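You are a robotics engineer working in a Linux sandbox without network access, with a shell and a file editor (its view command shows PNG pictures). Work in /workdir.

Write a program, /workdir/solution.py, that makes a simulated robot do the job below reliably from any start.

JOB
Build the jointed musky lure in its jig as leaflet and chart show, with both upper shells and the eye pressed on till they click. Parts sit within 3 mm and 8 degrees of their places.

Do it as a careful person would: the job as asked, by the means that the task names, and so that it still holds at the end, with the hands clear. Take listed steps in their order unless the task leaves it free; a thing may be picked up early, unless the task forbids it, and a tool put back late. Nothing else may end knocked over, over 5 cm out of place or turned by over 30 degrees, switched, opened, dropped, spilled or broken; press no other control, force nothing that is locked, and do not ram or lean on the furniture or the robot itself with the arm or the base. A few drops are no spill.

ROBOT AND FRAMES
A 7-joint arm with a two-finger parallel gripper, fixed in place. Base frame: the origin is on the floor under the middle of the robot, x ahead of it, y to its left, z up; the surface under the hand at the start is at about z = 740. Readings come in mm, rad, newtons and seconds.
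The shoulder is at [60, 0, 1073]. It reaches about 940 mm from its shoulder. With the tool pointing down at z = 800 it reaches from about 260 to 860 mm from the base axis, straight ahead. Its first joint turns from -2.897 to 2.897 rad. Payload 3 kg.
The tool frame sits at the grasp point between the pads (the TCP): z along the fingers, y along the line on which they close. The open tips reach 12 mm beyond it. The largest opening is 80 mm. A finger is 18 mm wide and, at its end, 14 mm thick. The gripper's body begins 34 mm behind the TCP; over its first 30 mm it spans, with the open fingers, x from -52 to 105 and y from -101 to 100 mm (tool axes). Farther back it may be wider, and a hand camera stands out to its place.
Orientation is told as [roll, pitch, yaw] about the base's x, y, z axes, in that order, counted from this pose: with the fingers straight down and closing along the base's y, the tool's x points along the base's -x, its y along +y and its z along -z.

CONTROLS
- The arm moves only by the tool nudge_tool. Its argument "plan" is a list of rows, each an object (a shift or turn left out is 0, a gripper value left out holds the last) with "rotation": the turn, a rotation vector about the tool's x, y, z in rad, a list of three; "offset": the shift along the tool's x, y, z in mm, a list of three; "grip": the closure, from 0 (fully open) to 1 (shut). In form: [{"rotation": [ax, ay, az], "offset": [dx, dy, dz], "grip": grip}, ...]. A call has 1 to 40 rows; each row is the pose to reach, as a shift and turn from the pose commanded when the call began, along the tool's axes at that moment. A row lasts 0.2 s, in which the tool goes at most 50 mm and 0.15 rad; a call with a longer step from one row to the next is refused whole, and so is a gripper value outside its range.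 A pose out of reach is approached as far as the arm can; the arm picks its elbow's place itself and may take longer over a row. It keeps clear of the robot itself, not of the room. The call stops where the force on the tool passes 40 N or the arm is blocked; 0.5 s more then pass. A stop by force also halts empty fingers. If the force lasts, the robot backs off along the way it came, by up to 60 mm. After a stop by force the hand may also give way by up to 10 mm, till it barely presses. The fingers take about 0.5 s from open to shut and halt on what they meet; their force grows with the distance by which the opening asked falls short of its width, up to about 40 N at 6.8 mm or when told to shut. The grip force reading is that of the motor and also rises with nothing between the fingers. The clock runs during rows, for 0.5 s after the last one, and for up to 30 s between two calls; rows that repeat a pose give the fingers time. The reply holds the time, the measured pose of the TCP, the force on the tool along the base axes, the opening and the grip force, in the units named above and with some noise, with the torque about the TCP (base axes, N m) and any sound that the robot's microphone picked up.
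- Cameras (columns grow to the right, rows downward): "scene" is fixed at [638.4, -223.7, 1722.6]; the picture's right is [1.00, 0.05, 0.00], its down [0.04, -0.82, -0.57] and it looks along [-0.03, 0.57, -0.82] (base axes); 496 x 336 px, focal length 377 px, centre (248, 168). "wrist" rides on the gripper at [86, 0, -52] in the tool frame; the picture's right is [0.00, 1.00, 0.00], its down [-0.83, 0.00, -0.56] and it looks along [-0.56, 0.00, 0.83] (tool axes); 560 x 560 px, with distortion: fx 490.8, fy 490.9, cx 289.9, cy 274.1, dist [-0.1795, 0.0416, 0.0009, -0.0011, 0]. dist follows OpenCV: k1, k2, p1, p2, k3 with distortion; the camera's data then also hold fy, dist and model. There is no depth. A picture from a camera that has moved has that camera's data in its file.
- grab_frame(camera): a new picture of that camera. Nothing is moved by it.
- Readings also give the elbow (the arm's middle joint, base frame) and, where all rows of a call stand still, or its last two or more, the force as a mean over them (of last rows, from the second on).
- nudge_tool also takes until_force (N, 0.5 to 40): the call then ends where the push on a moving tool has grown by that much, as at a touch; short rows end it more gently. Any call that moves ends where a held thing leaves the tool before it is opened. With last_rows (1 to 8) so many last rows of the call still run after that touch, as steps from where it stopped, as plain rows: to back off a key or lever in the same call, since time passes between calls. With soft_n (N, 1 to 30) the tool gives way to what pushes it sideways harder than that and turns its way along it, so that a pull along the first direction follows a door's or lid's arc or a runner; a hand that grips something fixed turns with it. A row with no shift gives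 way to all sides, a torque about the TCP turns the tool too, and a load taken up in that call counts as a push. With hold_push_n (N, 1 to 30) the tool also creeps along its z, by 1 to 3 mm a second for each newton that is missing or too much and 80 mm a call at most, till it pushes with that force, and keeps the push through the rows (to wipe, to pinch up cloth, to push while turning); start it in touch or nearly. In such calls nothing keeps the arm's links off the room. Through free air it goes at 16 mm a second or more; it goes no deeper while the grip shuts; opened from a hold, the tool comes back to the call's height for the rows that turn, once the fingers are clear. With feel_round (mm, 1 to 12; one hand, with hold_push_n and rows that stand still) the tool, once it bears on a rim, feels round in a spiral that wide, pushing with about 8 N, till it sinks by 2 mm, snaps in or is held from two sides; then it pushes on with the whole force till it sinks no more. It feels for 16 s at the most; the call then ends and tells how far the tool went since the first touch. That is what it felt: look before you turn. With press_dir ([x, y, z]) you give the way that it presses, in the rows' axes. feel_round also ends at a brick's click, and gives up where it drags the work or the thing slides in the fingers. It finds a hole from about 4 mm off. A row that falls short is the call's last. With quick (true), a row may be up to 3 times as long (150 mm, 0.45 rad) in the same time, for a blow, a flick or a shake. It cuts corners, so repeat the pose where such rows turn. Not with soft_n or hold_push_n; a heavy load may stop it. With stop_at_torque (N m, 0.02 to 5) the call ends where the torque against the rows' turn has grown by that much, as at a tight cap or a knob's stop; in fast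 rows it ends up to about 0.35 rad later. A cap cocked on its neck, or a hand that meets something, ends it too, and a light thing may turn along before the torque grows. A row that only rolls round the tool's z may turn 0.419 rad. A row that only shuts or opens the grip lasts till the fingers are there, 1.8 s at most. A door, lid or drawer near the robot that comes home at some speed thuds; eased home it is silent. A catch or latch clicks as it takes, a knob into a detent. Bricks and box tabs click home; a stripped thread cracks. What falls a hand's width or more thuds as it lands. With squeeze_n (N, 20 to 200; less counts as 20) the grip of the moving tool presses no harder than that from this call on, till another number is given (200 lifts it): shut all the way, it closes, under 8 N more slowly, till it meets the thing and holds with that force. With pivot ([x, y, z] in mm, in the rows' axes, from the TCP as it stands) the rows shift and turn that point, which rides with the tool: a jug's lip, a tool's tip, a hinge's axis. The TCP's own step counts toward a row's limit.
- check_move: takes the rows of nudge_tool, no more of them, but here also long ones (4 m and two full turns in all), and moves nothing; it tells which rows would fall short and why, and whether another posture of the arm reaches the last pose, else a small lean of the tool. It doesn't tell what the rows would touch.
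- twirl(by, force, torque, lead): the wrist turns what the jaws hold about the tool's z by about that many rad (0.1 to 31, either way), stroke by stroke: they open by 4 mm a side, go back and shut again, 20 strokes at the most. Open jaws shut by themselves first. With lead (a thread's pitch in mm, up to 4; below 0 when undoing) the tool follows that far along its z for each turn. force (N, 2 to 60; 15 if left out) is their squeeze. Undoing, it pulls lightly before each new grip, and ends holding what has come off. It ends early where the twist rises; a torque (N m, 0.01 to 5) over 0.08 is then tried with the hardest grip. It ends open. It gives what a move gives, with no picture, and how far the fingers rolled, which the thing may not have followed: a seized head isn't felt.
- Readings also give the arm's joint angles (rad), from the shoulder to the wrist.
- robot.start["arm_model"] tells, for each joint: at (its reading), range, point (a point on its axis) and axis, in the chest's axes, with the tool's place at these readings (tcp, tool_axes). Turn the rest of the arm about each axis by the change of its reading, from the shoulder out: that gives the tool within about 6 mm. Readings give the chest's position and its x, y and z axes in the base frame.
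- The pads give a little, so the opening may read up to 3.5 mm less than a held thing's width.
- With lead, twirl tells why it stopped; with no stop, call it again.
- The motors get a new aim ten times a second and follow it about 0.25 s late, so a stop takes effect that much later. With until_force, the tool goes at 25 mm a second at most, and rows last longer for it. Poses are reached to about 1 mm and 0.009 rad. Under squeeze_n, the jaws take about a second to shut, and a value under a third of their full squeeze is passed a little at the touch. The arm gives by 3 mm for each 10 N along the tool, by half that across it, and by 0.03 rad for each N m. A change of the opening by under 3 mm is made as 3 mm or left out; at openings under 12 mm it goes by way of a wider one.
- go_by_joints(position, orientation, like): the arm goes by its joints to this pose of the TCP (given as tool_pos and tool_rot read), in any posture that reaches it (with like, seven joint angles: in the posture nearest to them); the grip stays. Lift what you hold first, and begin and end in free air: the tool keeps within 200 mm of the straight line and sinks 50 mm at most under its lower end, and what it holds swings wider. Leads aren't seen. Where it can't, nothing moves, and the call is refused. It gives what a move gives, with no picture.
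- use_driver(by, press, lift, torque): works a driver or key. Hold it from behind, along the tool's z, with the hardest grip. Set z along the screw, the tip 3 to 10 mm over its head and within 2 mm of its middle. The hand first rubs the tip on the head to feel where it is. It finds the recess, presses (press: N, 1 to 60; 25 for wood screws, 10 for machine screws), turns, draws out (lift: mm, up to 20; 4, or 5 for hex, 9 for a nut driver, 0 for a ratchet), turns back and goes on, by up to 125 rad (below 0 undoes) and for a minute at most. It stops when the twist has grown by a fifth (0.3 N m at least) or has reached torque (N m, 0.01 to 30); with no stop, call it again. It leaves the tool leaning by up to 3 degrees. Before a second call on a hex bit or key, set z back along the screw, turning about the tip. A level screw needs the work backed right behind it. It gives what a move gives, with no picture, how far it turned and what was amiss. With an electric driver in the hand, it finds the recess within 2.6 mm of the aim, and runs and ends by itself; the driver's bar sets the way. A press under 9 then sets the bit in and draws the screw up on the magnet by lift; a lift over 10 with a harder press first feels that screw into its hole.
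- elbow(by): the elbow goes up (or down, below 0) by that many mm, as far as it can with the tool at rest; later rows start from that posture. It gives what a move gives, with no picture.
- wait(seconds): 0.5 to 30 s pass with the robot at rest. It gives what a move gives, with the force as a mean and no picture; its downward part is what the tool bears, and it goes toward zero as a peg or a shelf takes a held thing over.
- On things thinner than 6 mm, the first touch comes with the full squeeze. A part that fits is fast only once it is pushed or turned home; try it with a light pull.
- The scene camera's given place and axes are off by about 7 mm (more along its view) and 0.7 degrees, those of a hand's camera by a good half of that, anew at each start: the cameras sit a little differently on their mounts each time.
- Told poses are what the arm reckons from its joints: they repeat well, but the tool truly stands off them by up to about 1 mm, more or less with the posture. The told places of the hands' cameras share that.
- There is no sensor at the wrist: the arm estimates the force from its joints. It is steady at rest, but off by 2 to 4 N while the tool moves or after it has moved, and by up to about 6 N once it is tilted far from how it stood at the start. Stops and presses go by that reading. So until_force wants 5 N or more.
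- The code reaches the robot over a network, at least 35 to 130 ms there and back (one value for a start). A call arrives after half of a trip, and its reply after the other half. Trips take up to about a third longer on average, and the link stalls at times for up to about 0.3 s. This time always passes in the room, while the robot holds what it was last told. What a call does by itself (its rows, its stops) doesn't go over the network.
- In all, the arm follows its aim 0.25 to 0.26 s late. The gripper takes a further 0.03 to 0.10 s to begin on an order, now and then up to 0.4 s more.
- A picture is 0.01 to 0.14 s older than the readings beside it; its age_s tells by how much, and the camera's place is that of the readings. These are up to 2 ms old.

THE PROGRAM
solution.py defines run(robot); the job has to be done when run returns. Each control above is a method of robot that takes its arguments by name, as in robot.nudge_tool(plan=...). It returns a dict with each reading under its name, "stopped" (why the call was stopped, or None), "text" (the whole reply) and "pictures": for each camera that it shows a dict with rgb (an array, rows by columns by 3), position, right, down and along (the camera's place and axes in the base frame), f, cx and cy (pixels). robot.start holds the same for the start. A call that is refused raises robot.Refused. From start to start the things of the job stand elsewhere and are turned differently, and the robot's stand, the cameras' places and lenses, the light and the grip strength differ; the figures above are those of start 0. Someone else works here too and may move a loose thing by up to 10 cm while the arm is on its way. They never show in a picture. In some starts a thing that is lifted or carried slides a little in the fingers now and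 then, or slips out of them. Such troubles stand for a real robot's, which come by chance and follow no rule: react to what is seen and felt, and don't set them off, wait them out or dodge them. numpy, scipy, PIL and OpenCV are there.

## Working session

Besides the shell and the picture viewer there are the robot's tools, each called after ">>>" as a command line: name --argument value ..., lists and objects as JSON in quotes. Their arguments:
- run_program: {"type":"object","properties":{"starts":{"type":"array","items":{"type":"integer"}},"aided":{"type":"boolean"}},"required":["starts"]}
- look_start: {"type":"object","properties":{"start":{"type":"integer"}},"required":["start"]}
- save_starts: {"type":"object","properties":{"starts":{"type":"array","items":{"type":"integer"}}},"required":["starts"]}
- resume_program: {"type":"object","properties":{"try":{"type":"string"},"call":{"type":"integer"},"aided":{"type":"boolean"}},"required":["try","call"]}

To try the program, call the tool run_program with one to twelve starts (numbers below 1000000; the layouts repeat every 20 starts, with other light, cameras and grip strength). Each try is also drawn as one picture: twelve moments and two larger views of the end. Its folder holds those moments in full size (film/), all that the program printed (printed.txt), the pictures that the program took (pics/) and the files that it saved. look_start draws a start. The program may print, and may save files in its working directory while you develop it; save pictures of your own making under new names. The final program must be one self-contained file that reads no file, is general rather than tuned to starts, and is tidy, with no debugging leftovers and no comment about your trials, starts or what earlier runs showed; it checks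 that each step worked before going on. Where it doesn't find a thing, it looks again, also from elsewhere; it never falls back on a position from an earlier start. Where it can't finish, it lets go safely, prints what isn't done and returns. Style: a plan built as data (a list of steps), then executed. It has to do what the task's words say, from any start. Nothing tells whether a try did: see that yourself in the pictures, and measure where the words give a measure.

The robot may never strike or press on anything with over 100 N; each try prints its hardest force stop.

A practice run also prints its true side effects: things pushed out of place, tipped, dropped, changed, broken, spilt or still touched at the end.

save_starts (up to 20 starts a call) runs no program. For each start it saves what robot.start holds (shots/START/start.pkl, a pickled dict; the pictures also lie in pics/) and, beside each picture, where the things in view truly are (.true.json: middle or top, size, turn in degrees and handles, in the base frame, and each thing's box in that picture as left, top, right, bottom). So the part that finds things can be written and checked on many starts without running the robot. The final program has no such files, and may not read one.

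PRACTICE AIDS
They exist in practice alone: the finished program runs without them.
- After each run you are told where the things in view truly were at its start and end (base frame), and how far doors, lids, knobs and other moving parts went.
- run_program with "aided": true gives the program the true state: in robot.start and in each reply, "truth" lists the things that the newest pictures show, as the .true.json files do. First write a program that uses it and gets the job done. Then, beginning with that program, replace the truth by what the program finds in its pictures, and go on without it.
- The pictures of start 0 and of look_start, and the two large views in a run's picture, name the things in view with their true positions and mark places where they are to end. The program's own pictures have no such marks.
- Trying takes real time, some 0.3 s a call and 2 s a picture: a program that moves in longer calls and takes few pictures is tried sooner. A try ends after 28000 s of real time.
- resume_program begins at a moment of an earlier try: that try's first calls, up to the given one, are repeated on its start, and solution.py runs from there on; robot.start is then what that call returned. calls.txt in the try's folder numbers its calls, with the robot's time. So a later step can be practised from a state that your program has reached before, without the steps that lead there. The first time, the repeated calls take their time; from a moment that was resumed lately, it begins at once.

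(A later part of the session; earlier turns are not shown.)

```bash
cd /workdir; cat src/6_job.py
```

```text
# ---------------------------------------------------------------- the job

@dataclass
class Step:
    part: str
    holder: str           # what the part goes into or onto
    seat: np.ndarray      # the part's pose on the holder
    entry: float          # how far above its seat the part first meets the holder
    click: bool = False
    covers: bool = False  # whether the part hides its holder from the camera
    slotted: bool = False  # whether it goes in only where the lip's tang meets a slot
    jolts: bool = False   # whether pressing it on may shake the lip outward


def pocket(pockets, index, yaw=0.0):
    return level(*pockets[index][:2], SEAM - POCKET_DEPTH, yaw)


PLAN = [
    Step('lower tail shell', 'jig', level(-93), 14, covers=True),
    Step('lower head shell', 'jig', level(58), 14, covers=True),
    Step('joint link', 'lower tail shell', pocket(TAIL_POCKETS, 3), POCKET_DEPTH),
    Step('rattle chamber', 'lower head shell', pocket(HEAD_POCKETS, 1), POCKET_DEPTH),
    Step('small slug', 'lower tail shell', pocket(TAIL_POCKETS, 2), POCKET_DEPTH),
    Step('large slug', 'lower head shell', pocket(HEAD_POCKETS, 2), POCKET_DEPTH),
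    Step('wire hanger', 'lower tail shell', pocket(TAIL_POCKETS, 0, PI), POCKET_DEPTH),
    Step('wire hanger', 'lower tail shell', pocket(TAIL_POCKETS, 1, -PI / 2), POCKET_DEPTH),
    Step('wire hanger', 'lower head shell', pocket(HEAD_POCKETS, 3, -PI / 2), POCKET_DEPTH),
    Step('wire hanger', 'lower head shell', pocket(HEAD_POCKETS, 4), POCKET_DEPTH),
    Step('diving lip', 'lower head shell', LIP_SEAT, 12, slotted=True),
    Step('upper tail shell', 'lower tail shell', level(z=SEAM), 8, click=True, covers=True),
    Step('upper head shell', 'lower head shell', level(z=SEAM), 8, click=True, covers=True, slotted=True, jolts=True),
    Step('glass eye', 'upper head shell', level(*EYE_SEAT), 4, click=True, jolts=True),
]

LOOK = 55.0           # how far the hand stands back from a grasp for a close look
RELEASE = 6.0         # by how much the fingers open to let go
ARCS = [(0.9, 7, 430, 0), (0.9, 6, 420, 0.3), (1.05, 9, 600, 0.15)]   # half angle, pictures, radius and pitch of a sweep
cheapest = itemgetter(0)


def play(part, shift, turn):
    """The shift and turn that a part can have between the fingers."""
    return ((0, shift), 0) if part == 'diving lip' else (shift, 0 if part in ROUND_PARTS else turn)


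class Unfinished(Exception):
    """The job can't go on."""


class Builder:
    def __init__(self, robot):
        self.arm = Arm(robot)
        scene = robot.start['pictures']['scene']
        eye, along = np.array(scene['position']), np.array(scene['along'])
        self.middle = bearing(eye + along * (TABLE - eye[2]) / along[2])
        self.colour = self.chart = None
        self.built = []          # the jig and what has been set in
        self.loose = []          # what lies on the table
        self.walls = NO_POINTS
        self.held = None         # the part in the hand, with its pose in the tool frame
        self.width = 0.0         # its width between the fingers
        self.source = None       # where it was picked up
        self.lost = None         # a part that has to be found again, with its likeliest pose
        self.lip_in_block = True
        self.clicks = 0          # the clicks heard before the present step

    # ---- moving

    def obstacles(self, *without):
        return np.vstack([solid([t for t in self.built + self.loose if t not in without]), self.walls])

    def travel(self, goal, opening=None):
        """Goes to a pose, as low as what lies on the way allows, and round the boards."""
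        start, end = coordinates(self.arm.tool), coordinates(goal)
        wide = max(self.arm.opening, opening or 0)
        for radius in (np.inf, 760, 700, 640, 580, 500):
            inner = [np.r_[c[0], min(c[1], radius), c[2:]] for c in (start, end)]
            way = np.vstack([np.linspace(start, inner[0], 6), np.linspace(*inner, 40), np.linspace(inner[1], end, 6)])
            way[:, 2] = np.maximum(way[:, 2].min() if self.held else way[:, 2], self.cruising_heights(way, wide))
            poses = [from_coordinates(c) for c in way]
            if all(stretch(T) < STRETCH_LIMIT + 2 and clearance(T, wide, near(self.walls, T, 230)) > 0 for T in poses):
                break
        if not self.arm.route([start, *way, end], 26 if self.held else 42, opening):
            raise Trouble('the move was stopped')
        if norm(self.arm.tool[:3, 3] - goal[:3, 3]) > 12 or angle_between(self.arm.tool, goal) > 0.06:
            self.arm.change_posture(raised(goal, 60))
            self.arm.line(goal)

    def cruising_heights(self, way, opening):
        """For each point of a way, the height at which hand and load pass over everything."""
        fingers = [box(-9, 9, -opening / 2 - 14, opening / 2 + 14, 0, TIP)] + (self.held.bodies() if self.held else [])
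        points = solid(self.built + self.loose)
        places = np.array([polar(*c[:3])[:2] for c in way])
        distance = norm(places[:, None] - points[None, :, :2], axis=2)
        heights = []
        for carried in (np.vstack(fingers), HAND_CORNERS):
            reach = norm(carried[:, :2], axis=1).max() + 12
            tops = (points[:, 2] - 0.8 * np.maximum(distance - reach, 0)).max(1, initial=TABLE + (14 if self.held else 25))
            heights.append(tops + [10 - (carried @ from_coordinates(c)[2, :3]).min() for c in way])
        return np.maximum(*heights)

    def overview(self, point, height=275):
        """A picture of a place from above, with the fingers out of the way."""
        azimuth, radius = bearing(point), norm(point[:2] - SHOULDER[:2])
        self.travel(tool_pose(polar(azimuth, np.clip(radius + 55 - 0.3 * height, 350, 680), TABLE + height - 65), azimuth, 0.3), 80)
        return self.arm.snap()

    def side_view(self, T):
        """A picture of the lip's face."""
        azimuth, radius = coordinates(T)[:2]
        options = [(tool_pose(polar(azimuth, radius - back, T[2, 3] + 95), yaw_of(T) + turn + half), back / 20 + abs(turn))
                   for back in (0, 30, 60, 90) for turn in (0, 0.5, -0.5) for half in (0, PI)]
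        self.travel(min(options, key=lambda o: o[1] + cost_of(o[0], 80, near(self.walls, o[0])))[0], 80)
        return self.arm.snap()

    def look_round(self, point):
        """Pictures of a place from four sides, as far apart as the arm's reach and the boards allow."""
        back = pose(-apply(self.arm.rig.told, [0, 0, 215]))
        poses = [tool_pose(point, bearing(point) + turn, pitch, roll) @ back
                 for turn in ALL_ROUND[::2] for pitch in (0.05, 0.35, 0.6, -0.2) for roll in (0, 0.4, -0.4)]
        costs = np.array([cost_of(T, 80, near(self.walls, T, 230)) + 4 * (1 - abs(T[2, 2])) for T in poses])
        sights = np.array([(T @ self.arm.rig.told)[:3, 2] for T in poses])
        costs[sights[:, 2] > -0.7] = np.inf
        chosen = []
        for _ in range(4):
            spacing = norm(sights[:, None] - sights[chosen], axis=2).min(1, initial=0.8)
            chosen.append(np.argmin(costs - 8 * spacing))
        views = []
        for T in sorted((poses[i] for i in set(chosen) if costs[i] < np.inf), key=lambda T: coordinates(T)[5]):
            self.travel(T, 80)
            views.append(self.arm.snap())
        return views

    def sweep(self, half_angle, count, radius, pitch):
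        views = []
        azimuths = self.middle + np.linspace(-half_angle, half_angle, count)
        for azimuth in azimuths[::-1] if bearing(self.arm.tool[:3, 3]) > self.middle else azimuths:
            self.travel(tool_pose(polar(azimuth, radius, TABLE + 275), azimuth, pitch), 80)
            views.append(self.arm.snap())
        return views

    # ---- learning the table

    def survey(self):
        """Finds the jig, calibrates the camera on it, and notes parts and boards."""
        views, arcs = [], list(ARCS)
        while not self.built:
            if not arcs:
                raise Unfinished('the jig is not to be seen')
            views += self.sweep(*arcs.pop(0))
            self.colour = table_chroma(views)
            self.built = find_jig(Chart(views, self.colour), views)
        jig = self.built[0]
        self.calibrate(jig, facing(views, jig.pose, 3))
        self.built.append(Thing('tabs', jig.pose))
        self.chart = self.take_stock(views)
        while arcs and any(len(self.candidates(step.part)) < self.wanted(step.part) for step in PLAN):
            views += self.sweep(*arcs.pop(0))
            self.chart = self.take_stock(views)
        self.walls = find_walls(self.chart, views, self.built + self.loose)

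    def calibrate(self, jig, far_views):
        """Fits the camera's mounting error and the jig's pose to pictures from all four sides."""
        rig, views = self.arm.rig, []
        for turn in (-PI / 2, 0, PI / 2, PI):
            yaw = bearing(jig.pose[:3, 3]) + turn
            aim = apply(jig.pose, [0, -10, 0]) + 30 * np.array([np.cos(yaw), np.sin(yaw), 0])
            self.travel(tool_pose(aim, yaw, 0.1) @ pose(-apply(rig.told, [0, 0, 225])), 80)
            views.append(self.arm.snap())
        self.arm.learn_mount()
        views += far_views
        spread = np.array([15, 15, 0.03, 3, 3, 3, 0.01, 0.01, 0.01])

        def to_camera(x, view):
            return inv(view.camera @ pose(x[3:6], x[6:])) @ jig.pose @ level(x[0], x[1], 0, x[2])

        def accept(x):
            rig.correction, jig.pose = rig.correction @ pose(x[3:6], x[6:]), jig.pose @ level(x[0], x[1], 0, x[2])

        marks = rectangle(-80, 80, *JIG_BOARD[2:], 0)
        seen = [v.project(apply(track([v], jig.shape, jig.pose, 24, 0.05)[0], marks)) for v in views]
        accept(least_squares(lambda x: np.r_[np.ravel([v.pixels(apply(to_camera(x, v), marks)) - s
                                                       for v, s in zip(views, seen)]) / 3, x / spread],
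                             np.zeros(9), x_scale=spread, loss='soft_l1').x)
        x, jig.quality, _ = fit([(v, v.cover(), jig.shape, to_camera) for v in views], spread, (12, 8, 5, 3, 2, 1.5))
        accept(x)
        dbg('calibrated', jig.quality, jig.pose[:2, 3], np.degrees(yaw_of(jig.pose)), rig.correction[:3, 3], np.degrees(Rotation.from_matrix(rig.correction[:3, :3]).as_rotvec()), rig.told[:3, 3], self.arm.bias)  #dbg

    def take_stock(self, views):
        """Replaces what is known of the table, as far as the views show it."""
        chart = Chart(views, self.colour)
        found = find_big(chart, views, self.built, self.lip_in_block)
        kept = [t for t in self.loose if chart.shows(t) < 0.95 and t.name not in [f.name for f in found]]
        found += find_small(chart, views, self.built + found + [t for t in kept if 'shell' in t.name or 'block' in t.name])
        kept = [t for t in kept if all(gap(t, f) > 1 for f in found if f.quality > min(t.quality, SURE))]
        self.loose = kept + [f for f in found if all(gap(t, f) > 1 for t in kept)]
        dbg('stock', [(t.name, t.pose[:2, 3].round(), round(t.quality, 2)) for t in found])  #dbg
        return chart

    def wanted(self, part):
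        return sum(step.part == part for step in PLAN) - sum(t.name == part for t in self.built)

    def candidates(self, part):
        found = sorted((t for t in self.loose if t.part == part and t.quality > FAINT), key=lambda t: -t.quality)
        return found[:self.wanted(part)]

    def miss(self, thing):
        """Notes that a part isn't where it was thought to be."""
        self.loose = [t for t in self.loose if t is not thing]
        self.lost = thing

    def search(self, part, expected=None):
        """Finds a missing part, however it lies: where it is expected, then all over the table."""
        known = [t for t in self.loose if t.part != part and (expected is not None or t.quality > SURE)]
        known += self.candidates(part)[:self.wanted(part) - 1]
        origin, tried = self.built[0].pose if expected is None else expected, []
        for arc in [None] * (expected is not None) + ARCS:
            self.take_stock(self.sweep(*arc) if arc else [self.overview(expected[:3, 3])])
            new = [t for t in self.loose if not any(k.name == t.name and apart(k.pose, t.pose) < 8 for k in known)]
            suspects = [t for t in new if (t.part == part or t.quality < SURE) and apart(t.pose, pose(SHOULDER)) < 920]
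            places = [(apart(t.pose, origin) + 120 * (t.part != part), t) for t in suspects]
            for _, suspect in sorted(places + [(115, Thing(part, origin, 0))] * (not arc), key=cheapest)[:3]:
                if suspect.name == 'block with lip':
                    return suspect
                if all(apart(suspect.pose, T) > 30 for T in tried):
                    tried.append(suspect.pose)
                    thing = self.inspect(part, suspect, [t for t in self.loose if t not in suspects])
                    if thing:
                        return thing
        if not self.candidates(part):
            raise Unfinished(f'the {part} is not to be seen')
        return self.candidates(part)[0]

    def inspect(self, part, suspect, others):
        """Looks at a place from all round; the part, if it lies there."""
        views = self.look_round(apply(suspect.pose, suspect.shape.middle))
        thing = Hunt(views, part, self.colour, self.built + others).find(suspect.pose) if len(views) > 1 else None
        dbg('inspect', part, suspect.name, suspect.pose[:3, 3], suspect.quality, len(views), '->', thing and (thing.pose[:3, 3], round(thing.quality, 2), round(np.degrees(tilt_of(thing.pose))), thing.fallen, dbg_truth(part, thing.pose)))  #dbg
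        dbg_hunt(part, suspect.pose, len(views), self.built + others)  #dbg
        if not thing and suspect.part == part and suspect.quality > SURE:
            return suspect
        if thing:
            self.loose = [t for t in self.loose if t in others or gap(t, thing) > 1] + [thing]
        return thing

    # ---- taking a part

    def holder(self, name):
        return next(t for t in self.built if t.name == name)

    def place_of(self, step):
        place = self.holder(step.holder).pose @ step.seat
        if step.part == 'joint link':
            return joining(place, self.holder('lower head shell').pose @ pocket(HEAD_POCKETS, 0))
        return place

    def placing(self, step, tool, width):
        """The cost and the part's turn for setting it in with the tool standing so on it."""
        place = self.place_of(step)
        points = NO_POINTS if step.click else near(solid(self.built), place, 70)
        turns = ALL_ROUND if step.part in ROUND_PARTS else [0, PI] if step.part == 'joint link' else [0]
        return min((cost_of(place @ level(yaw=turn) @ tool, width + RELEASE, points), turn) for turn in turns)

    def options(self, thing, grasps, *ignored):
        points = near(self.obstacles(thing, *ignored), thing.pose, 260)
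        costed = [(g.cost + cost_of(thing.pose @ g.tool, g.opening, points), thing, g) for g in grasps]
< truncated lines 268-367 >
...e=20)
            self.lost = Thing(thing.name, pose(0.8 * move) @ thing.pose)

    def free_spot(self, tool, part, shunned):
        """A place on the bare table for a tool and a part that stand so over it, far from the shunned things.

        A shell or the lip is best turned as in the jig, so that the wrist can bring it there.
        """
        points, own = self.obstacles(), solid([Thing(self.held.name, part)])[::4]
        tree, now, jig = cKDTree(points[:, :2]), self.arm.tool, self.built[0].pose
        one_way = self.held.name == 'diving lip' or 'shell' in self.held.name
        bare = cv2.distanceTransform(cv2.medianBlur(self.chart.table.astype(np.uint8), 15), cv2.DIST_L2, 3) * self.chart.cell

        def cost(spot):
            flat = apply(spot, own)
            room = min(tree.query(flat[:, :2])[0].min(), lookup(bare, self.chart.cells(flat)).min() + 5)
            if room < 12 or any(apart(spot, t.pose) < 220 for t in shunned):
                return 1000 - room
            askew = wrap(yaw_of(spot @ part) - bearing(spot[:3, 3]) - yaw_of(jig) + bearing(jig[:3, 3]))
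            return (min(cost_of(spot @ tool, self.width + RELEASE, near(points, spot)), 500) + one_way * abs(askew)
                    + 150 / room + apart(spot, now) / 80 + angle_between(spot @ tool, now) / 3)

        return min((level(*polar(self.middle + turn, radius, TABLE), coordinates(now)[[0, 5]].sum() + yaw)
                    for radius in range(420, 730, 30) for turn in np.linspace(-0.8, 0.8, 25) for yaw in ALL_ROUND[::3]), key=cost)

    def set_down(self, shunned=()):
        """Stands the held part on the table."""
        risk, tool, part = standing(self.held.name, inv(self.held.pose))
        spot = self.free_spot(tool, part, shunned)
        dbg('set down', risk, spot[:2, 3], np.degrees(coordinates(spot @ tool)[3:]), (spot @ tool)[2, 3])  #dbg
        self.travel(raised(spot @ tool, 20))
        self.arm.line(raised(spot @ tool, -3), step=3, until_force=7)
        self.loose.append(Thing(self.held.name, spot @ part))
        self.release()

    def release(self):
        self.held = None
        self.arm.open(self.width + RELEASE)
        self.arm.line(self.arm.tool @ pose((0, 0, -LOOK)), step=12)

    # ---- setting a part in

    def set_in(self, step):
        """Brings the held part to its place, lowers it till it sits, and lets go."""
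        arm, held = self.arm, self.held
        turn = level(yaw=self.placing(step, inv(held.pose), self.width)[1])
        self.travel(raised(self.place_of(step) @ turn @ inv(held.pose), step.entry + 20))
        self.aim(step, arm.snap())
        place = self.place_of(step)
        if step.part == 'diving lip':
            self.lower(step, place @ level(y=-4) @ inv(held.pose))
            self.slide_home(place[:3, 1])
        else:
            self.lower(step, place @ turn @ inv(held.pose))
        if step.click:
            self.push()
        self.built.append(Thing(step.part, place @ turn, step=step))
        self.release()

    def lower(self, step, goal):
        """Lowers the held part into its seat: where it catches, a little to either side, and then by feel."""
        arm, lengthwise = self.arm, self.built[0].pose[:3, 0]

        def proud():
            dbg('proud', (arm.tool - goal)[2, 3], ((arm.tool - goal)[:3, 3] @ self.built[0].pose[:3, :2]))  #dbg
            return (arm.tool - goal)[2, 3] > max(3.2, step.entry / 2)

        arm.line(raised(goal, step.entry + 4), step=5, until_force=9)
        for shift in (0, 0.7, -0.7, 1.4, -1.4, 0) if step.slotted else (0,):
            aimed = pose(shift * lengthwise) @ goal
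            arm.line(raised(aimed, step.entry + 3), raised(aimed, -8), step=2, until_force=15 if step.click else 9)
            if not proud():
                return
        arm.follow([arm.tool] * 2, hold_push_n=10, feel_round=2.5 if step.click else 4, press_dir=arm.down)
        arm.relax()
        if proud():
            raise Trouble(f'the {step.part} does not go in')

    def slide_home(self, inward):
        """Slides the held lip along its slot to the end, and eases it off that."""
        arm = self.arm
        start = arm.tool
        arm.line(raised(pose(11 * inward) @ start, 0.5), step=0.6, until_force=7)
        dbg('slid home', (arm.tool - start)[:3, 3] @ inward)  #dbg
        arm.line(pose(-2 * inward) @ arm.tool, step=1)

    def aim(self, step, view):
        """Renews the poses of the held part and of its holder from a picture of both."""
        held = self.held
        guess = view.tool @ held.pose
        if step.part != 'diving lip':
            T, quality = track([view], held.shape, guess, *play(step.part, 7 if step.covers else 3, 0.08))
            dbg('in hand', quality, held.quality, (inv(view.tool) @ (T - guess))[:3, 3], np.degrees(wrap(yaw_of(T) - yaw_of(guess))), dbg_truth(step.part, T))  #dbg
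            moved = apart(T, guess) > 1 or angle_between(T, guess) > 0.07
            if quality < 0.6 * held.quality or moved and not (step.covers and quality > 0.8 * held.quality):
                raise Trouble(f'the {step.part} has slid in the fingers')
            held.pose = inv(view.tool) @ T
        if not step.covers:
            for name in [step.holder] + ['lower head shell'] * (step.part == 'joint link'):
                self.refit(self.holder(name), view, [apply(view.tool, b) for b in held.bodies()])

    def refit(self, shell, view, hidden=()):
        above = [b for t in self.built[2:] if t is not shell and t.pose[2, 3] >= shell.pose[2, 3] - 1
                 for b in (SEATED[t.name].at(t.pose).bodies if t.name in SEATED else t.bodies())]
        T, quality = track([view], shell.shape, shell.pose, 2, 0.015, above + list(hidden))
        dbg('refit', shell.name, quality, (T - shell.pose)[:2, 3], np.degrees(wrap(yaw_of(T) - yaw_of(shell.pose))), dbg_truth(shell.name, T))  #dbg
        if quality > CLEAR:
            shell.pose = T

    def measure(self, thing, view, refit=True):
        """How far a part that was set in lies from its place, and how well its outline fits there."""
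        step = thing.step
        if refit and not step.covers:
            self.refit(self.holder(step.holder), view)
        place = self.place_of(step)
        shape, turn = SEATED.get(step.part, thing.shape), 0.03 if step.covers else 0.15
        T, quality = track([view], shape, level(*place[:3, 3], yaw_of(thing.pose)), 4, 0 if step.part in ROUND_PARTS else turn)
        if step.part == 'wire hanger':
            pointing, plain = wire_direction([view], T)
            dbg('wire', plain, np.degrees(angle_between(pointing, place)))  #dbg
            quality *= plain > CLEAR and angle_between(pointing, place) < 0.2
        dbg('check', step.part, quality, (inv(place) @ T)[:2, 3], np.degrees(wrap(yaw_of(T) - yaw_of(thing.pose))), dbg_truth(step.part, T))  #dbg
        if quality > FAINT:
            thing.pose = T
        return apart(T, place), quality

    def check(self, step):
        """Sees that the last part sits in its place; one that stands askew in its pocket is pressed straight."""
        thing, look = self.built[-1], self.arm.tool
        off, quality = self.measure(thing, self.side_view(thing.pose) if step.part == 'diving lip' else self.arm.snap())
        if step.part in SEATED and (off > 1.9 or quality < 0.46):
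            for x in (-19, 19) if step.part == 'joint link' else (0,):
                self.touch(apply(self.place_of(step), [x, 0, 16]))
            self.arm.line(look, opening=40)
            off, quality = self.measure(thing, self.arm.snap())
        if quality < CLEAR or off > 2.5:
            off, quality = self.measure(thing, self.overview(thing.pose[:3, 3], 220))
        if (quality < FAINT or off > 2.5) and not (step.click and self.clicked()):
            self.miss(self.built.pop())
            raise Trouble(f'the {step.part} does not sit in its place')

    def review(self, shell):
        """Sees that all still sits in a lower shell before it is closed, and sets in anew what does not."""
        above = self.overview(self.holder(shell).pose[:3, 3], 220)
        for thing in [t for t in self.built if t.step and t.step.holder == shell]:
            off, quality = self.measure(thing, self.side_view(thing.pose) if thing.name == 'diving lip' else above, refit=False)
            if quality < FAINT or off > 2.8:
                self.built.remove(thing)
                self.miss(thing)
                self.carry_out(thing.step)

    def touch(self, point, press=False):
        """Puts the shut fingers on a point from above, and presses if asked."""
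        top = tool_pose(point + [0, 0, TIP], yaw_of(self.arm.tool) + PI)
        self.arm.line(raised(top, 25), opening=0)
        self.arm.line(raised(top, 8), raised(top, -4), step=3, until_force=9)
        if press:
            self.push()
        self.arm.line(raised(top, 25))

    def clicked(self):
        return self.arm.clicks > self.clicks

    def push(self):
        """Presses down, harder each time, till there is a click."""
        for force, step in ((22, 1.5), (36, 1.5), (40, 3)):
            if not self.clicked():
                self.arm.line(raised(self.arm.tool, -force * GIVE[2] - 4 * step), step=step, until_force=force)
                self.arm.relax()

    def press_home(self, step):
        """Presses on a part that has not clicked in the fingers."""
        thing = self.built[-1]
        for x in (0, 25, -25) if step.covers else (0, 0):
            if not self.clicked():
                self.touch(apply(thing.pose, [x, 0, thing.shape.bodies[0][:, 2].max()]), press=True)
        if not self.clicked():
            self.miss(self.built.pop())
            raise Trouble(f'the {step.part} does not click')

    def lip_stands_out(self):
        """How far the lip has slid out of the closed head; None if it is not to be seen."""
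        head = self.holder('upper head shell')
        view = self.side_view(self.holder('diving lip').pose)
        self.refit(head, view)
        place = head.pose @ level(z=-SEAM) @ LIP_SEAT
        T, quality = track([view], BLADE, place @ level(y=-5), (0, 8), 0.02)
        dbg('lip out', quality, (inv(place) @ T)[:2, 3], np.degrees(wrap(yaw_of(T) - yaw_of(place))), dbg_truth('diving lip', T))  #dbg
        return -(inv(place) @ T)[1, 3] if quality > FAINT else None

    def nudge_lip(self, farther):
        """Pushes the lip along its slot with the side of the shut fingers."""
        blade_end = self.holder('upper head shell').pose @ level(z=-SEAM) @ LIP_SEAT @ level(y=-24)
        poses = [blade_end @ tool_pose((0, farther - 9, 12 + TIP), yaw) for yaw in ACROSS]
        end = min(poses, key=strain)
        start = pose(-18 * blade_end[:3, 1]) @ end
        self.travel(raised(start, 35), 0)
        self.arm.line(start, step=8, until_force=7)
        self.arm.line(end, end, step=1.5, until_force=6)
        self.arm.line(start, raised(start, 35), step=8)

    def keep_lip(self):
        """Sees that the lip still sits in its place, and pushes it back if not."""
        for farther in (0.3, 1.0, 2.0, None):
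            out = self.lip_stands_out()
            if out is not None and out < (1.3 if farther == 0.3 else 2.0):
                return
            if farther is None:
                raise Unfinished('the diving lip has left its place')
            self.nudge_lip(farther)

    # ---- the steps

    def sits(self, step, thing):
        """Whether a part that was lost has come to lie in its very place."""
        offset = inv(self.place_of(step)) @ thing.pose
        turn = 0 if step.part in ROUND_PARTS else wrap(2 * yaw_of(offset)) / 2 if step.part == 'joint link' else yaw_of(offset)
        return thing.part == step.part and norm(offset[:3, 3]) < 2.2 and max(tilt_of(offset), abs(turn)) < 0.1

    def attempt(self, step):
        """One go at a step; False if it only served to bring a part to where it can be taken."""
        thing = None
        self.arm.lift_elbow()
        if self.lost or not self.candidates(step.part):
            thing = self.search(self.lost.part, self.lost.pose) if self.lost else self.search(step.part)
            self.lost = None
            if thing.part != step.part and not thing.fallen:
                return False
        if thing and self.sits(step, thing) and not step.click:
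            self.loose.remove(thing)
            self.built.append(replace(thing, step=step))
            return True
        if step.covers and step.click and not (thing and thing.fallen):
            thing = None
            self.review(step.holder)
            if not self.candidates(step.part):
                return False
        thing, grasp = self.approach(step, thing)
        self.grip(thing, grasp)
        if not grasp.direct:
            self.set_down(self.candidates(step.part)[:1] if thing.part != step.part and not thing.fallen else ())
            if thing.fallen:
                self.miss(self.loose[-1])
            return False
        self.set_in(step)
        self.check(step)
        if step.click:
            self.press_home(step)
        return True

    def carry_out(self, step):
        self.clicks, troubled, done = self.arm.clicks, False, False
        for _ in range(20):
            try:
                if troubled:
                    self.free_hand()
                troubled = False
                done = done or self.attempt(step)
                if done:
                    return self.keep_lip() if step.jolts else None
            except Trouble as trouble:
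                print(f'Trying again: {trouble}.')
                dbg('TROUBLE', trouble)  #dbg
                troubled = True
        raise Unfinished(f'the {step.part} could not be set in')

    def free_hand(self):
        """Backs off after a trouble, and sets down what is still held."""
        arm = self.arm
        arm.line(raised(arm.tool, 25), step=8)
        if self.held and arm.opening < 0.4 * self.width:
            T = arm.tool @ self.held.pose
            back = self.source[:2, 3] - T[:2, 3]
            self.lost = Thing(self.held.name, level(*T[:2, 3] + back * min(1, 40 / (norm(back) + 1)), TABLE, yaw_of(T)))
            self.held = None
        if self.held:
            self.set_down()

    def withdraw(self):
        if self.held:
            self.free_hand()
        self.overview(self.built[0].pose[:3, 3] if self.built else self.arm.tool[:3, 3])


def run(robot):
    builder, todo = Builder(robot), list(PLAN)
    try:
        builder.survey()
        while todo:
            dbg('=====', todo[0].part)  #dbg
            builder.carry_out(todo[0])
            todo.pop(0)
    except (Trouble, Unfinished, robot.Refused) as reason:
        print(f"Stopped: {reason}. Not done: {', '.join(step.part for step in todo)}.")
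    try:
        builder.withdraw()
    except (Trouble, robot.Refused) as reason:
        print(f'The hand could not be withdrawn: {reason}.')
    if not todo:
        print('The lure is built.')
```

```bash
cd /workdir; sed -n 262,372p src/6_job.py; ./build.sh dev/dbg.py
```

```text
        turns = ALL_ROUND if step.part in ROUND_PARTS else [0, PI] if step.part == 'joint link' else [0]
        return min((cost_of(place @ level(yaw=turn) @ tool, width + RELEASE, points), turn) for turn in turns)

    def options(self, thing, grasps, *ignored):
        points = near(self.obstacles(thing, *ignored), thing.pose, 260)
        costed = [(g.cost + cost_of(thing.pose @ g.tool, g.opening, points), thing, g) for g in grasps]
        return [option for option in costed if option[0] < np.inf]

    def choose(self, step, things):
        """The best thing to take and the grasp on it: to set it in, to fetch it, or to clear the way to it."""
        options = [o for t in things if t.part == step.part and not t.fallen for o in self.options(t, direct_grasps(t.part))]
        options = sorted(options, key=cheapest)[:1 if step.part in ROUND_PARTS else None]
        options = [(cost + self.placing(step, g.tool, g.width)[0], t, g) for cost, t, g in options]
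        options = [o for o in options if o[0] < np.inf] or [o for t in things for o in self.options(t, indirect_grasps(t))]
        if not options:
            first, grasps = things[0], indirect_grasps(things[0])
            for other in sorted(self.loose, key=lambda t: apart(t.pose, first.pose))[1:4]:
                if not options and other.name in HOLDS and self.options(first, grasps, other):
                    options = self.options(other, indirect_grasps(other))
        if not options:
            self.drag(things[0])
            raise Trouble(f'there was no room to take the {things[0].part}')
        best = min(options, key=cheapest)  #dbg
        dbg('choose', best[1].name, best[1].pose[:2, 3], 'cost', best[0], 'direct', best[2].direct, 'open', best[2].opening, np.degrees(coordinates(best[1].pose @ best[2].tool)[3:]))  #dbg
        return min(options, key=cheapest)[1:]

    def close_look(self, thing):
        """The thing as a new picture from the present pose shows it."""
        views = [self.arm.snap()]
        if thing.fallen:
            return best_fit(views, [(thing.name, thing.pose)], 3, 0)
        hidden = [b for t in self.built[2:] + self.loose if t is not thing and apart(t.pose, thing.pose) < 150 for b in t.bodies()]
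        turn = 0 if thing.part in ROUND_PARTS else 0.06 if 'shell' in thing.part else 0.2
        seen = best_fit(views, [(thing.name, thing.pose)], 6, turn, hidden)
        if thing.name == 'wire hanger':
            T, plain = wire_direction(views, seen.pose)
            if plain > SURE and angle_between(T, seen.pose) > 0.1:
                seen = best_fit(views, [(thing.name, T)], 2, 0.05, hidden)
        return seen

    def approach(self, step, thing):
        """Ends above a part that two looks in a row have shown at the same place."""
        faced = False
        for _ in range(6):
            thing, grasp = self.choose(step, [thing] if thing else self.candidates(step.part))
            sideways = thing.name == 'block with lip' and not faced
            if sideways:
                flipped = thing.pose @ inv(LIP_IN_BLOCK) @ level(yaw=PI) @ LIP_IN_BLOCK
                seen = best_fit([self.side_view(thing.pose)], [(thing.name, thing.pose), (thing.name, flipped)], 5, 0.1)
            else:
                self.travel(thing.pose @ grasp.tool @ pose((0, 0, -LOOK)), max(grasp.opening, 36))
                seen = self.close_look(thing)
            dbg('look', thing.name, seen.quality, 'moved', (seen.pose - thing.pose)[:2, 3], np.degrees(wrap(yaw_of(seen.pose) - yaw_of(thing.pose))), dbg_truth(thing.part, seen.pose))  #dbg
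            if seen.quality < (FAINT if thing.fallen or thing.name == 'diving lip' else CLEAR):
                self.miss(thing)
                raise Trouble(f'the {thing.part} is not where it was')
            steady = apart(seen.pose, thing.pose) < 3.5 and angle_between(seen.pose, thing.pose) < 0.2
            thing.pose, faced = seen.pose, faced or sideways
            if steady and not sideways:
                return thing, grasp
        self.miss(thing)
        raise Trouble(f'the {thing.part} does not lie still')

    def grip(self, thing, grasp):
        """Takes the part, sees how it sits in the fingers, and lifts it."""
        arm, goal = self.arm, thing.pose @ grasp.tool
        self.miss(thing)
        arm.line(goal @ pose((0, 0, -32)), opening=grasp.opening)
        arm.line(goal @ pose((0, 0, -20)), goal, step=5, until_force=10)
        if norm((arm.tool - goal)[:3, 3]) > 3:
            raise Trouble('the fingers met something')
        if thing.fallen and fingertip_height(goal, grasp.opening) < TABLE + 1.6:
            arm.line(raised(goal, -4), step=1, until_force=6)
            arm.line(raised(arm.tool, 0.5))
        arm.open(0)
        guess = arm.tool @ inv(grasp.tool)
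        askew = 0 if grasp.direct or 'shell' not in thing.part else abs(guess[:3, 0] @ arm.tool[:3, 1])
        seen = Thing(thing.part, guess)
        if not thing.fallen:
            seen = best_fit([arm.snap()], [(thing.part, level(*guess[:2, 3], thing.pose[2, 3], yaw_of(guess)))],
                            *play(thing.part, 3 + 25 * askew, 0.06 + 1.2 * askew))
        dbg('shut', arm.opening, grasp.width, seen.quality, (inv(arm.tool) @ (seen.pose - guess))[:3, 3], np.degrees(wrap(yaw_of(seen.pose) - yaw_of(guess))), dbg_truth(thing.part, seen.pose))  #dbg
        slack = 3.7 + grasp.width * (0.25 if thing.fallen else askew)
        if not max(1.5, grasp.width - slack) < arm.opening < grasp.width + 1.5 + 2 * thing.fallen or grasp.direct and seen.quality < FAINT:
            arm.open(grasp.opening)
            raise Trouble(f'the {thing.part} is not in the fingers')
        if thing.name == 'block with lip':
            self.loose.append(Thing('block', thing.pose @ inv(LIP_IN_BLOCK)))
        self.lip_in_block &= thing.part != 'diving lip'
        self.held, self.width = Thing(thing.part, inv(arm.tool) @ seen.pose, seen.quality), arm.opening + PADS_GIVE
        self.lost, self.source = None, seen.pose
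        if not arm.line(raised(arm.tool, 20), step=7):
            raise Trouble('the lift was stopped')

    def drag(self, thing):
        """Draws a part out into the open, with the shut fingertips on top of it."""
        self.miss(thing)
        plan = best_drag(thing, near(self.obstacles(), thing.pose, 300))
        dbg('drag', thing.name, plan and (plan[0][:3, 3], plan[1]))  #dbg
        if plan:
            start, move = plan
            self.travel(raised(start, 30), 0)
            self.arm.line(raised(start, -3), step=3, until_force=5)
            pressed = raised(self.arm.tool, -3)
            self.arm.line(pressed, step=1.5)
            self.arm.line(pose(move) @ pressed, step=4, until_force=20)
            self.lost = Thing(thing.name, pose(0.8 * move) @ thing.pose)

    def free_spot(self, tool, part, shunned):
        """A place on the bare table for a tool and a part that stand so over it, far from the shunned things.
```

```bash
cd /workdir; cat src/0_base.py src/4_arm.py; cat dev/dbg.py
```

```text
"""Builds the jointed musky lure in its jig.

The hand camera surveys the table and is calibrated on the jig. Every part is
then found by fitting its outline to the pictures, picked, checked in the hand,
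set in under force control and checked in its place. Lengths are in mm, angles
in rad; a pose is a 4 x 4 matrix, and a part's origin lies in its underside.
"""
from dataclasses import dataclass, field, replace
from functools import cache, lru_cache
from itertools import combinations, product
from operator import itemgetter

import cv2
import numpy as np
from scipy.optimize import least_squares
from scipy.spatial import ConvexHull, cKDTree
from scipy.spatial.transform import Rotation

TABLE = 740.0
SHOULDER = np.array([60.0, 0.0, 1073.0])
PI = np.pi
ALL_ROUND = np.radians(np.arange(0, 360, 15))
inv = np.linalg.inv
norm = np.linalg.norm


# ---------------------------------------------------------------- poses

def pose(position=(0, 0, 0), turn=(0, 0, 0)):
    T = np.eye(4)
    T[:3, :3] = Rotation.from_rotvec(turn).as_matrix()
    T[:3, 3] = position
    return T


def level(x=0.0, y=0.0, z=0.0, yaw=0.0):
    return pose((x, y, z), (0, 0, yaw))


def apply(T, points):
    return np.asarray(points, float) @ T[:3, :3].T + T[:3, 3]


def raised(T, height):
    return level(z=height) @ T


def yaw_of(T):
    return np.arctan2(T[1, 0], T[0, 0])


def tilt_of(T):
    return np.arccos(np.clip(T[..., 2, 2], -1, 1))


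def wrap(angle, around=0.0):
    return (angle - around + PI) % (2 * PI) + around - PI


def apart(A, B):
    """The level distance between two poses."""
    return norm(A[:2, 3] - B[:2, 3])


def joining(A, B):
    """The level pose midway between two, with its x pointing from the first to the second."""
    return level(*(A + B)[:3, 3] / 2, np.arctan2(*(B - A)[1::-1, 3]))


def bearing(point):
    return np.arctan2(point[1] - SHOULDER[1], point[0] - SHOULDER[0])


def polar(azimuth, radius, z):
    return np.array([SHOULDER[0] + radius * np.cos(azimuth), SHOULDER[1] + radius * np.sin(azimuth), z])


# ---------------------------------------------------------------- the arm

FINGERS_DOWN = np.diag([-1.0, 1.0, -1.0])
TIP = 12.0                        # how far the fingertips reach beyond the TCP
WRIST_MIDDLE, WRIST_SPAN = 0.78, 2.75   # the hand's yaw, less its bearing, that the last joint allows
STRETCH_LIMIT = 714.0             # from the shoulder to the wrist
GIVE = np.array([0.15, 0.15, 0.3])      # mm for each newton, with the fingers down
PADS_GIVE = 1.8


class Trouble(Exception):
    """A move or a check went wrong, and the step has to be taken up again."""


def tool_pose(position, yaw, pitch=0.0, roll=0.0):
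    """The camera looks along `yaw`; a positive pitch lifts the camera's side of the hand."""
    T = pose(position)
    T[:3, :3] = Rotation.from_euler('xyz', [roll, pitch, yaw]).as_matrix() @ FINGERS_DOWN
    return T


def coordinates(T):
    """Bearing, radius, height, roll, pitch and wrist turn: moves are even in these."""
    roll, pitch, yaw = Rotation.from_matrix(T[:3, :3] @ FINGERS_DOWN).as_euler('xyz')
    azimuth = bearing(T[:3, 3])
    return np.array([azimuth, norm(T[:2, 3] - SHOULDER[:2]), T[2, 3], roll, pitch, wrap(yaw - azimuth, WRIST_MIDDLE)])


def from_coordinates(c):
    return tool_pose(polar(*c[:3]), c[0] + c[5], c[4], c[3])


def stretch(T):
    to_flange = T[:3, 3] - 207 * T[:3, 2] - SHOULDER
    along = to_flange @ T[:3, 2]
    return np.hypot(along, norm(to_flange - along * T[:3, 2]) - 88)


def strain(T):
    """The cost of a tool pose near the arm's limits; infinite beyond them."""
    if stretch(T) > STRETCH_LIMIT or norm(T[:2, 3]) < 290 or T[2, 2] > 0:
        return np.inf
    roll, pitch, twist = coordinates(T)[3:]
    if abs(twist - WRIST_MIDDLE) > WRIST_SPAN or abs(roll) > 0.6 or pitch < -0.62 or (pitch > 0.75 and abs(twist) > 1.7):
        return np.inf
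    twist = abs(twist - WRIST_MIDDLE)
    return max(0, stretch(T) - 700) / 10 + 0.2 * twist + max(0, twist - 2.1)


def between(A, B, share):
    turn = Rotation.from_matrix(B[:3, :3] @ A[:3, :3].T).as_rotvec()
    T = pose(turn=share * turn) @ A
    T[:3, 3] = A[:3, 3] + share * (B[:3, 3] - A[:3, 3])
    return T


def angle_between(A, B):
    return Rotation.from_matrix(B[:3, :3] @ A[:3, :3].T).magnitude()


class Arm:
    def __init__(self, robot):
        self.robot, self.rig = robot, Rig()
        self.bias = np.zeros(3)
        self.pairs = []
        self.clicks = 0
        self.take(robot.start)
        self.rig.told = inv(self.tool) @ told_camera(robot.start['pictures']['wrist'])

    def take(self, reply):
        roll, pitch, yaw = reply['tool_rot']
        self.reply, self.opening = reply, reply['gripper_width']
        self.tool = tool_pose(reply['tool_pos'] + self.bias, yaw, pitch, roll)
        self.clicks += any(word in str(reply.get('heard', '')) for word in ('snap', 'click'))

    @property
    def down(self):
        """The way down, in the tool's axes."""
        return (-self.tool[2, :3]).tolist()

    def snap(self):
        view = View(self.robot.grab_frame(camera='wrist')['pictures']['wrist'], self.rig, self.opening)
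        dbg('    snap', (view.tool - self.tool)[:3, 3].round(1))  #dbg
        self.pairs.append((pose(-self.bias) @ self.tool, view.told))
        self.tool = view.tool
        return view

    def learn_mount(self):
        """Sorts the gap between the tool's readings and the camera's into mount and bias."""
        readings, cameras = (np.array(a) for a in zip(*self.pairs))
        rows = np.concatenate([readings[:, :3, :3], np.tile(np.eye(3), (len(readings), 1, 1))], 2).reshape(-1, 6)
        gaps = (cameras - readings)[:, :3, 3].ravel()
        x = np.linalg.lstsq(np.vstack([rows, 0.2 * np.eye(6)[3:]]), np.r_[gaps, 0, 0, 0], rcond=None)[0]
        self.rig.told = pose(x[:3], Rotation.from_matrix((inv(readings) @ cameras)[:, :3, :3]).mean().as_rotvec())
        self.bias = x[3:]

    def follow(self, poses, opening=None, **options):
        """Runs through the poses, one a row; False if something stopped the tool."""
        for start in range(0, len(poses), 40):
            plan = [{'offset': T[:3, 3].tolist(), 'rotation': Rotation.from_matrix(T[:3, :3]).as_rotvec().tolist()}
                    for T in inv(self.tool) @ np.array(poses[start:start + 40])]
            if opening is not None:
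                plan[0]['grip'] = float(np.clip(1 - opening / 80, 0, 1))
            self.take(self.robot.nudge_tool(plan=plan, **options))
            dbg_move(self, poses[min(start + 39, len(poses) - 1)])  #dbg
            if 'left the tool' in str(self.reply['stopped']):
                raise Trouble('the part has slipped from the fingers')
            if self.reply['stopped']:
                return False
        return True

    def line(self, *goals, step=15.0, **options):
        """Straight moves from goal to goal, at `step` mm a row."""
        poses = []
        for A, B in zip((self.tool,) + goals, goals):
            count = int(np.ceil(max(norm((B - A)[:3, 3]) / step, angle_between(A, B) / 0.08, 1)))
            poses += [between(A, B, (i + 1) / count) for i in range(count)]
        return self.follow(poses, **options)

    def route(self, way, step, opening=None):
        """Goes through a list of coordinates at an even pace, starting and ending gently."""
        way = np.array(way)
        change = np.diff(way, axis=0)
        length = norm(np.c_[change[:, 0] * np.maximum(way[1:, 1], way[:-1, 1]), change[:, 1:3]], axis=1)
        turn = norm(np.c_[change[:, 3:5], change[:, 0] + change[:, 5]], axis=1)
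        run = np.r_[0, np.cumsum(np.maximum(length / step, turn / min(0.13, step / 220)) + 1e-6)]
        pace = np.r_[0.3, 0.7, np.ones(max(0, int(np.ceil(run[-1] - 1.85)))), 0.6, 0.25, 0, 0]
        at = np.cumsum(pace) / pace.sum() * run[-1]
        return self.follow([from_coordinates(c) for c in np.array([np.interp(at, run, a) for a in way.T]).T], opening)

    def change_posture(self, goal):
        """Goes by the joints to a pose that the present posture doesn't reach."""
        azimuth, _, _, roll, pitch, twist = coordinates(goal)
        try:
            self.take(self.robot.go_by_joints(position=(goal[:3, 3] - self.bias).tolist(), orientation=[roll, pitch, wrap(azimuth + twist)],
                                              like=[azimuth, 0.3, 0, 2, 0, 0.8, -twist]))
        except self.robot.Refused:
            raise Trouble('the arm does not get there') from None
        dbg('by joints', self.reply['joint angles'], self.reply['stopped'])  #dbg

    def lift_elbow(self):
        """Brings the elbow back up when it has wandered to the side."""
        elbow = np.array(self.reply['elbow'])
        if abs(np.sin(bearing(elbow) - bearing(self.tool[:3, 3]))) * norm((elbow - SHOULDER)[:2]) > 130:
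            self.take(self.robot.elbow(by=250))
            dbg('elbow', elbow, self.reply['elbow'], self.reply['joint angles'])  #dbg

    def relax(self):
        """Gives way to the force on the tool, so that nothing springs when the fingers open."""
        force = np.array(self.reply['ft_force'])
        if norm(force) > 5:
            self.line(pose(force * GIVE) @ self.tool, step=1.5)

    def open(self, opening):
        self.follow([self.tool], opening)




# ---- development only
import pickle, time
np.set_printoptions(suppress=True, precision=2, linewidth=250)
LOG = [None]; REC = []; CLOCK = [0, 0]
def dbg(*a):
    a = [round(x, 2) if isinstance(x, (float, np.floating)) else x for x in a]
    print(f'[{len(REC)} {CLOCK[0]:.0f}s]', *a, file=LOG[0], flush=True)
STD = ('clock','tool_pos','tool_rot','ft_force','moment','gripper_width','grip_force','joint angles','elbow','chest position','chest axes','stops so far','mean force')
def dbg_move(arm, goal):
    L = arm.reply; CLOCK[0] = L['clock']
    extra = [l[:150] for l in L['text'].split('\n') if l.split(':')[0] not in STD and not l.startswith(('joints allow', 'truth'))]
    dbg('    mv', arm.tool[:3, 3].round(1), 'err', (arm.tool - goal)[:3, 3].round(1), 'F', L['ft_force'], 'w', L['gripper_width'], 'q', L['joint angles'][2], L['joint angles'][6], *extra)
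TRUTH = [None]
def dbg_truth(name, T):
    name = {'small slug': 'small ballast slug', 'large slug': 'large ballast slug'}.get(name, name)
    c = [t for t in TRUTH[0] or [] if t['name'] == name]
    if not c: return ''
    p = apply(T, [12.3 if name == 'wire hanger' else 0, 0, 0])
    if tilt_of(T) > 0.1: p = apply(T, [12.3, 0, 8] if name == 'wire hanger' else SHAPES[name.replace(' ballast', '')].middle)
    t = min(c, key=lambda t: norm(p[:2] - t['centre'][:2]))
    return f"| true {(p - t['centre'])[:2].round(1)} dz {p[2] - t['foot_top_z'][0]:.1f} dyaw {np.degrees(wrap(yaw_of(T) - np.radians(t['yaw']))):.0f} tilt {t['tilt']}"
def dbg_hunt(part, guess, n, known):
    with open('hunts.pkl', 'ab') as f: pickle.dump((part, guess, n, len(REC), [(t.name, t.pose) for t in known]), f)
class Recorder:
    def __init__(s, r): s.r = r; s.start = r.start; s.Refused = r.Refused; s.f = open('rec.pkl', 'wb'); s.save('start', {}, r.start)
    def save(s, n, k, L):
        L = dict(L); TRUTH[0] = L.get('truth') or (None if L.get('pictures') else TRUTH[0])
        if 'pictures' in L: L['pictures'] = {c: {a: b for a, b in p.items() if a != 'rgb'} for c, p in L['pictures'].items()}
        pickle.dump((n, k, L), s.f); s.f.flush()
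    def __getattr__(s, n):
        def call(**k):
            L = getattr(s.r, n)(**k); REC.append(1); s.save(n, k, L); return L
        return call
_run = globals().get('run')
def run(robot):
    LOG[0] = open('log.txt', 'w')
    globals().get('dev_run', _run)(Recorder(robot))
_survey = Builder.survey
def _saving_survey(b):
    _survey(b); pickle.dump((b.arm.rig.told, b.arm.rig.correction, b.arm.bias, b.colour, b.built[0].pose), open('rig.pkl', 'wb'))
Builder.survey = _saving_survey
```

>>> run_program --starts '[60,61,64,65]' --aided true

```text
start 60: the program ran to its end; ended at 416 s after 260 calls; force stops 0; side effects: none; picture: runs/021_start60/film.png
truly, at the start (base frame, mm): lower head shell middle [226.0, 548.0, 749.0], turned 112.0 degrees; lower tail shell middle [282.0, 738.0, 749.0], turned -143.0 degrees; wire hanger middle [426.0, 308.0, 748.0], turned -179.0 degrees; wire hanger middle [462.0, 592.0, 748.0], turned 138.0 degrees; wire hanger middle [440.0, 723.0, 748.0], turned -25.0 degrees; wire hanger middle [320.0, 469.0, 748.0], turned -102.0 degrees; joint link middle [399.0, 369.0, 748.0], turned 31.0 degrees; large ballast slug middle [804.0, 343.0, 748.0], turned -142.0 degrees; small ballast slug middle [565.0, 252.0, 748.0], turned 121.0 degrees; rattle chamber middle [571.0, 518.0, 748.0], turned -151.0 degrees; diving lip middle [731.0, 366.0, 763.0], turned -62.0 degrees; upper head shell middle [897.0, 125.0, 751.0], turned -146.0 degrees; upper tail shell middle [744.0, 210.0, 749.0], turned 29.0 degrees; glass eye middle [693.0, 294.0, 745.0], turned 48.0 degrees
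truly, at the end (base frame, mm): lower head shell middle [568.0, 388.0, 761.0], turned -45.0 degrees; lower tail shell middle [461.0, 494.0, 761.0], turned -45.0 degrees; wire hanger middle [441.0, 489.0, 769.0], turned -135.0 degrees; wire hanger middle [563.0, 360.0, 769.0], turned -136.0 degrees; wire hanger middle [627.0, 330.0, 769.0], turned -45.0 degrees; wire hanger middle [427.0, 527.0, 769.0], turned 136.0 degrees; joint link middle [502.0, 453.0, 769.0], turned -46.0 degrees; diving lip middle [578.0, 332.0, 770.0], turned -44.0 degrees; upper head shell middle [568.0, 388.0, 781.0], turned -44.0 degrees; upper tail shell middle [461.0, 494.0, 779.0], turned -45.0 degrees; glass eye middle [605.0, 352.0, 793.0], turned -11.0 degrees; slotted block middle [727.0, 363.0, 747.0], turned -62.0 degrees; lure chart middle [913.0, 440.0, 873.0], turned -43.0 degrees; leaflet middle [611.0, 807.0, 873.0], turned -43.0 degrees
The lure is built.

start 61: the program ran to its end; ended at 439 s after 271 calls; force stops 0; side effects: none; picture: runs/021_start61/film.png
truly, at the start (base frame, mm): lower head shell middle [229.0, 395.0, 749.0], turned 66.0 degrees; lower tail shell middle [374.0, 712.0, 749.0], turned 136.0 degrees; wire hanger middle [297.0, 603.0, 748.0], turned -66.0 degrees; wire hanger middle [312.0, 790.0, 748.0], turned 10.0 degrees; wire hanger middle [121.0, 716.0, 748.0], turned -102.0 degrees; joint link middle [549.0, 608.0, 748.0], turned -39.0 degrees; large ballast slug middle [666.0, 227.0, 748.0], turned 22.0 degrees; small ballast slug middle [729.0, 295.0, 748.0], turned 23.0 degrees; rattle chamber middle [392.0, 384.0, 748.0], turned 5.0 degrees; upper head shell middle [407.0, 205.0, 751.0], turned 157.0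 degrees; upper tail shell middle [797.0, 336.0, 749.0], turned 101.0 degrees; glass eye middle [576.0, 242.0, 745.0], turned -61.0 degrees
truly, at the end (base frame, mm): lower head shell middle [533.0, 423.0, 761.0], turned -45.0 degrees; lower tail shell middle [426.0, 529.0, 761.0], turned -45.0 degrees; wire hanger middle [406.0, 525.0, 769.0], turned -134.0 degrees; wire hanger middle [591.0, 366.0, 769.0], turned -45.0 degrees; wire hanger middle [391.0, 562.0, 769.0], turned 137.0 degrees; wire hanger middle [528.0, 395.0, 769.0], turned -133.0 degrees; joint link middle [466.0, 489.0, 769.0], turned -46.0 degrees; diving lip middle [542.0, 367.0, 770.0], turned -44.0 degrees; upper head shell middle [533.0, 423.0, 781.0], turned -44.0 degrees; upper tail shell middle [426.0, 529.0, 779.0], turned -45.0 degrees; glass eye middle [570.0, 387.0, 793.0], turned -62.0 degrees; slotted block middle [606.0, 525.0, 747.0], turned -77.0 degrees; leaflet middle [534.0, 855.0, 873.0], turned -45.0 degrees; lure chart middle [881.0, 541.0, 873.0], turned -40.0 degrees
The lure is built.

start 64: the program ran to its end; ended at 415 s after 265 calls; force stops 0; side effects: none; picture: runs/021_start64/film.png
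truly, at the start (base frame, mm): lower head shell middle [229.0, 414.0, 749.0], turned -29.0 degrees; lower tail shell middle [396.0, 672.0, 749.0], turned 18.0 degrees; wire hanger middle [376.0, 391.0, 748.0], turned 119.0 degrees; wire hanger middle [478.0, 612.0, 748.0], turned -112.0 degrees; joint link middle [294.0, 697.0, 748.0], turned 156.0 degrees; large ballast slug middle [579.0, 577.0, 748.0], turned -93.0 degrees; small ballast slug middle [703.0, 306.0, 748.0], turned -56.0 degrees; rattle chamber middle [757.0, 383.0, 748.0], turned 31.0 degrees; diving lip middle [719.0, 456.0, 763.0], turned -33.0 degrees; upper head shell middle [690.0, 206.0, 751.0], turned 126.0 degrees; upper tail shell middle [662.0, 98.0, 749.0], turned 122.0 degrees; glass eye middle [761.0, 245.0, 745.0], turned 25.0 degrees
truly, at the end (base frame, mm): lower head shell middle [568.0, 388.0, 761.0], turned -45.0 degrees; lower tail shell middle [461.0, 494.0, 761.0], turned -45.0 degrees; wire hanger middle [563.0, 360.0, 769.0], turned -134.0 degrees; wire hanger middle [441.0, 490.0, 769.0], turned -135.0 degrees; wire hanger middle [426.0, 527.0, 769.0], turned 136.0 degrees; wire hanger middle [627.0, 330.0, 769.0], turned -46.0 degrees; joint link middle [501.0, 454.0, 769.0], turned 133.0 degrees; diving lip middle [577.0, 331.0, 770.0], turned -45.0 degrees; upper head shell middle [568.0, 388.0, 781.0], turned -44.0 degrees; upper tail shell middle [461.0, 494.0, 779.0], turned -45.0 degrees; glass eye middle [605.0, 352.0, 793.0], turned 41.0 degrees; slotted block middle [716.0, 452.0, 747.0], turned -33.0 degrees; lure chart middle [905.0, 498.0, 873.0], turned -45.0 degrees; leaflet middle [574.0, 812.0, 873.0], turned -41.0 degrees
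The lure is built.

start 65: the program ran to its end; ended at 396 s after 254 calls; force stops 0; side effects: none; picture: runs/021_start65/film.png
truly, at the start (base frame, mm): lower head shell middle [313.0, 383.0, 749.0], turned -105.0 degrees; lower tail shell middle [237.0, 660.0, 749.0], turned -69.0 degrees; wire hanger middle [370.0, 704.0, 748.0], turned -104.0 degrees; joint link middle [156.0, 554.0, 748.0], turned -70.0 degrees; large ballast slug middle [518.0, 159.0, 748.0], turned -105.0 degrees; small ballast slug middle [478.0, 264.0, 748.0], turned -132.0 degrees; rattle chamber middle [456.0, 356.0, 748.0], turned -133.0 degrees; diving lip middle [624.0, 468.0, 763.0], turned -43.0 degrees; upper head shell middle [836.0, 272.0, 751.0], turned -31.0 degrees; upper tail shell middle [507.0, 602.0, 749.0], turned 111.0 degrees; glass eye middle [586.0, 565.0, 745.0], turned -131.0 degrees
truly, at the end (base frame, mm): lower head shell middle [497.0, 458.0, 761.0], turned -45.0 degrees; lower tail shell middle [391.0, 564.0, 761.0], turned -45.0 degrees; wire hanger middle [493.0, 430.0, 769.0], turned -135.0 degrees; wire hanger middle [356.0, 597.0, 769.0], turned 136.0 degrees; wire hanger middle [371.0, 559.0, 769.0], turned -134.0 degrees; wire hanger middle [557.0, 399.0, 769.0], turned -46.0 degrees; joint link middle [432.0, 524.0, 769.0], turned 135.0 degrees; diving lip middle [507.0, 401.0, 770.0], turned -45.0 degrees; upper head shell middle [497.0, 458.0, 781.0], turned -45.0 degrees; upper tail shell middle [391.0, 564.0, 779.0], turned -44.0 degrees; glass eye middle [534.0, 421.0, 793.0], turned -114.0 degrees; slotted block middle [621.0, 464.0, 747.0], turned -43.0 degrees; leaflet middle [470.0, 894.0, 873.0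], turned -39.0 degrees; lure chart middle [857.0, 581.0, 873.0], turned -35.0 degrees
The lure is built.
```

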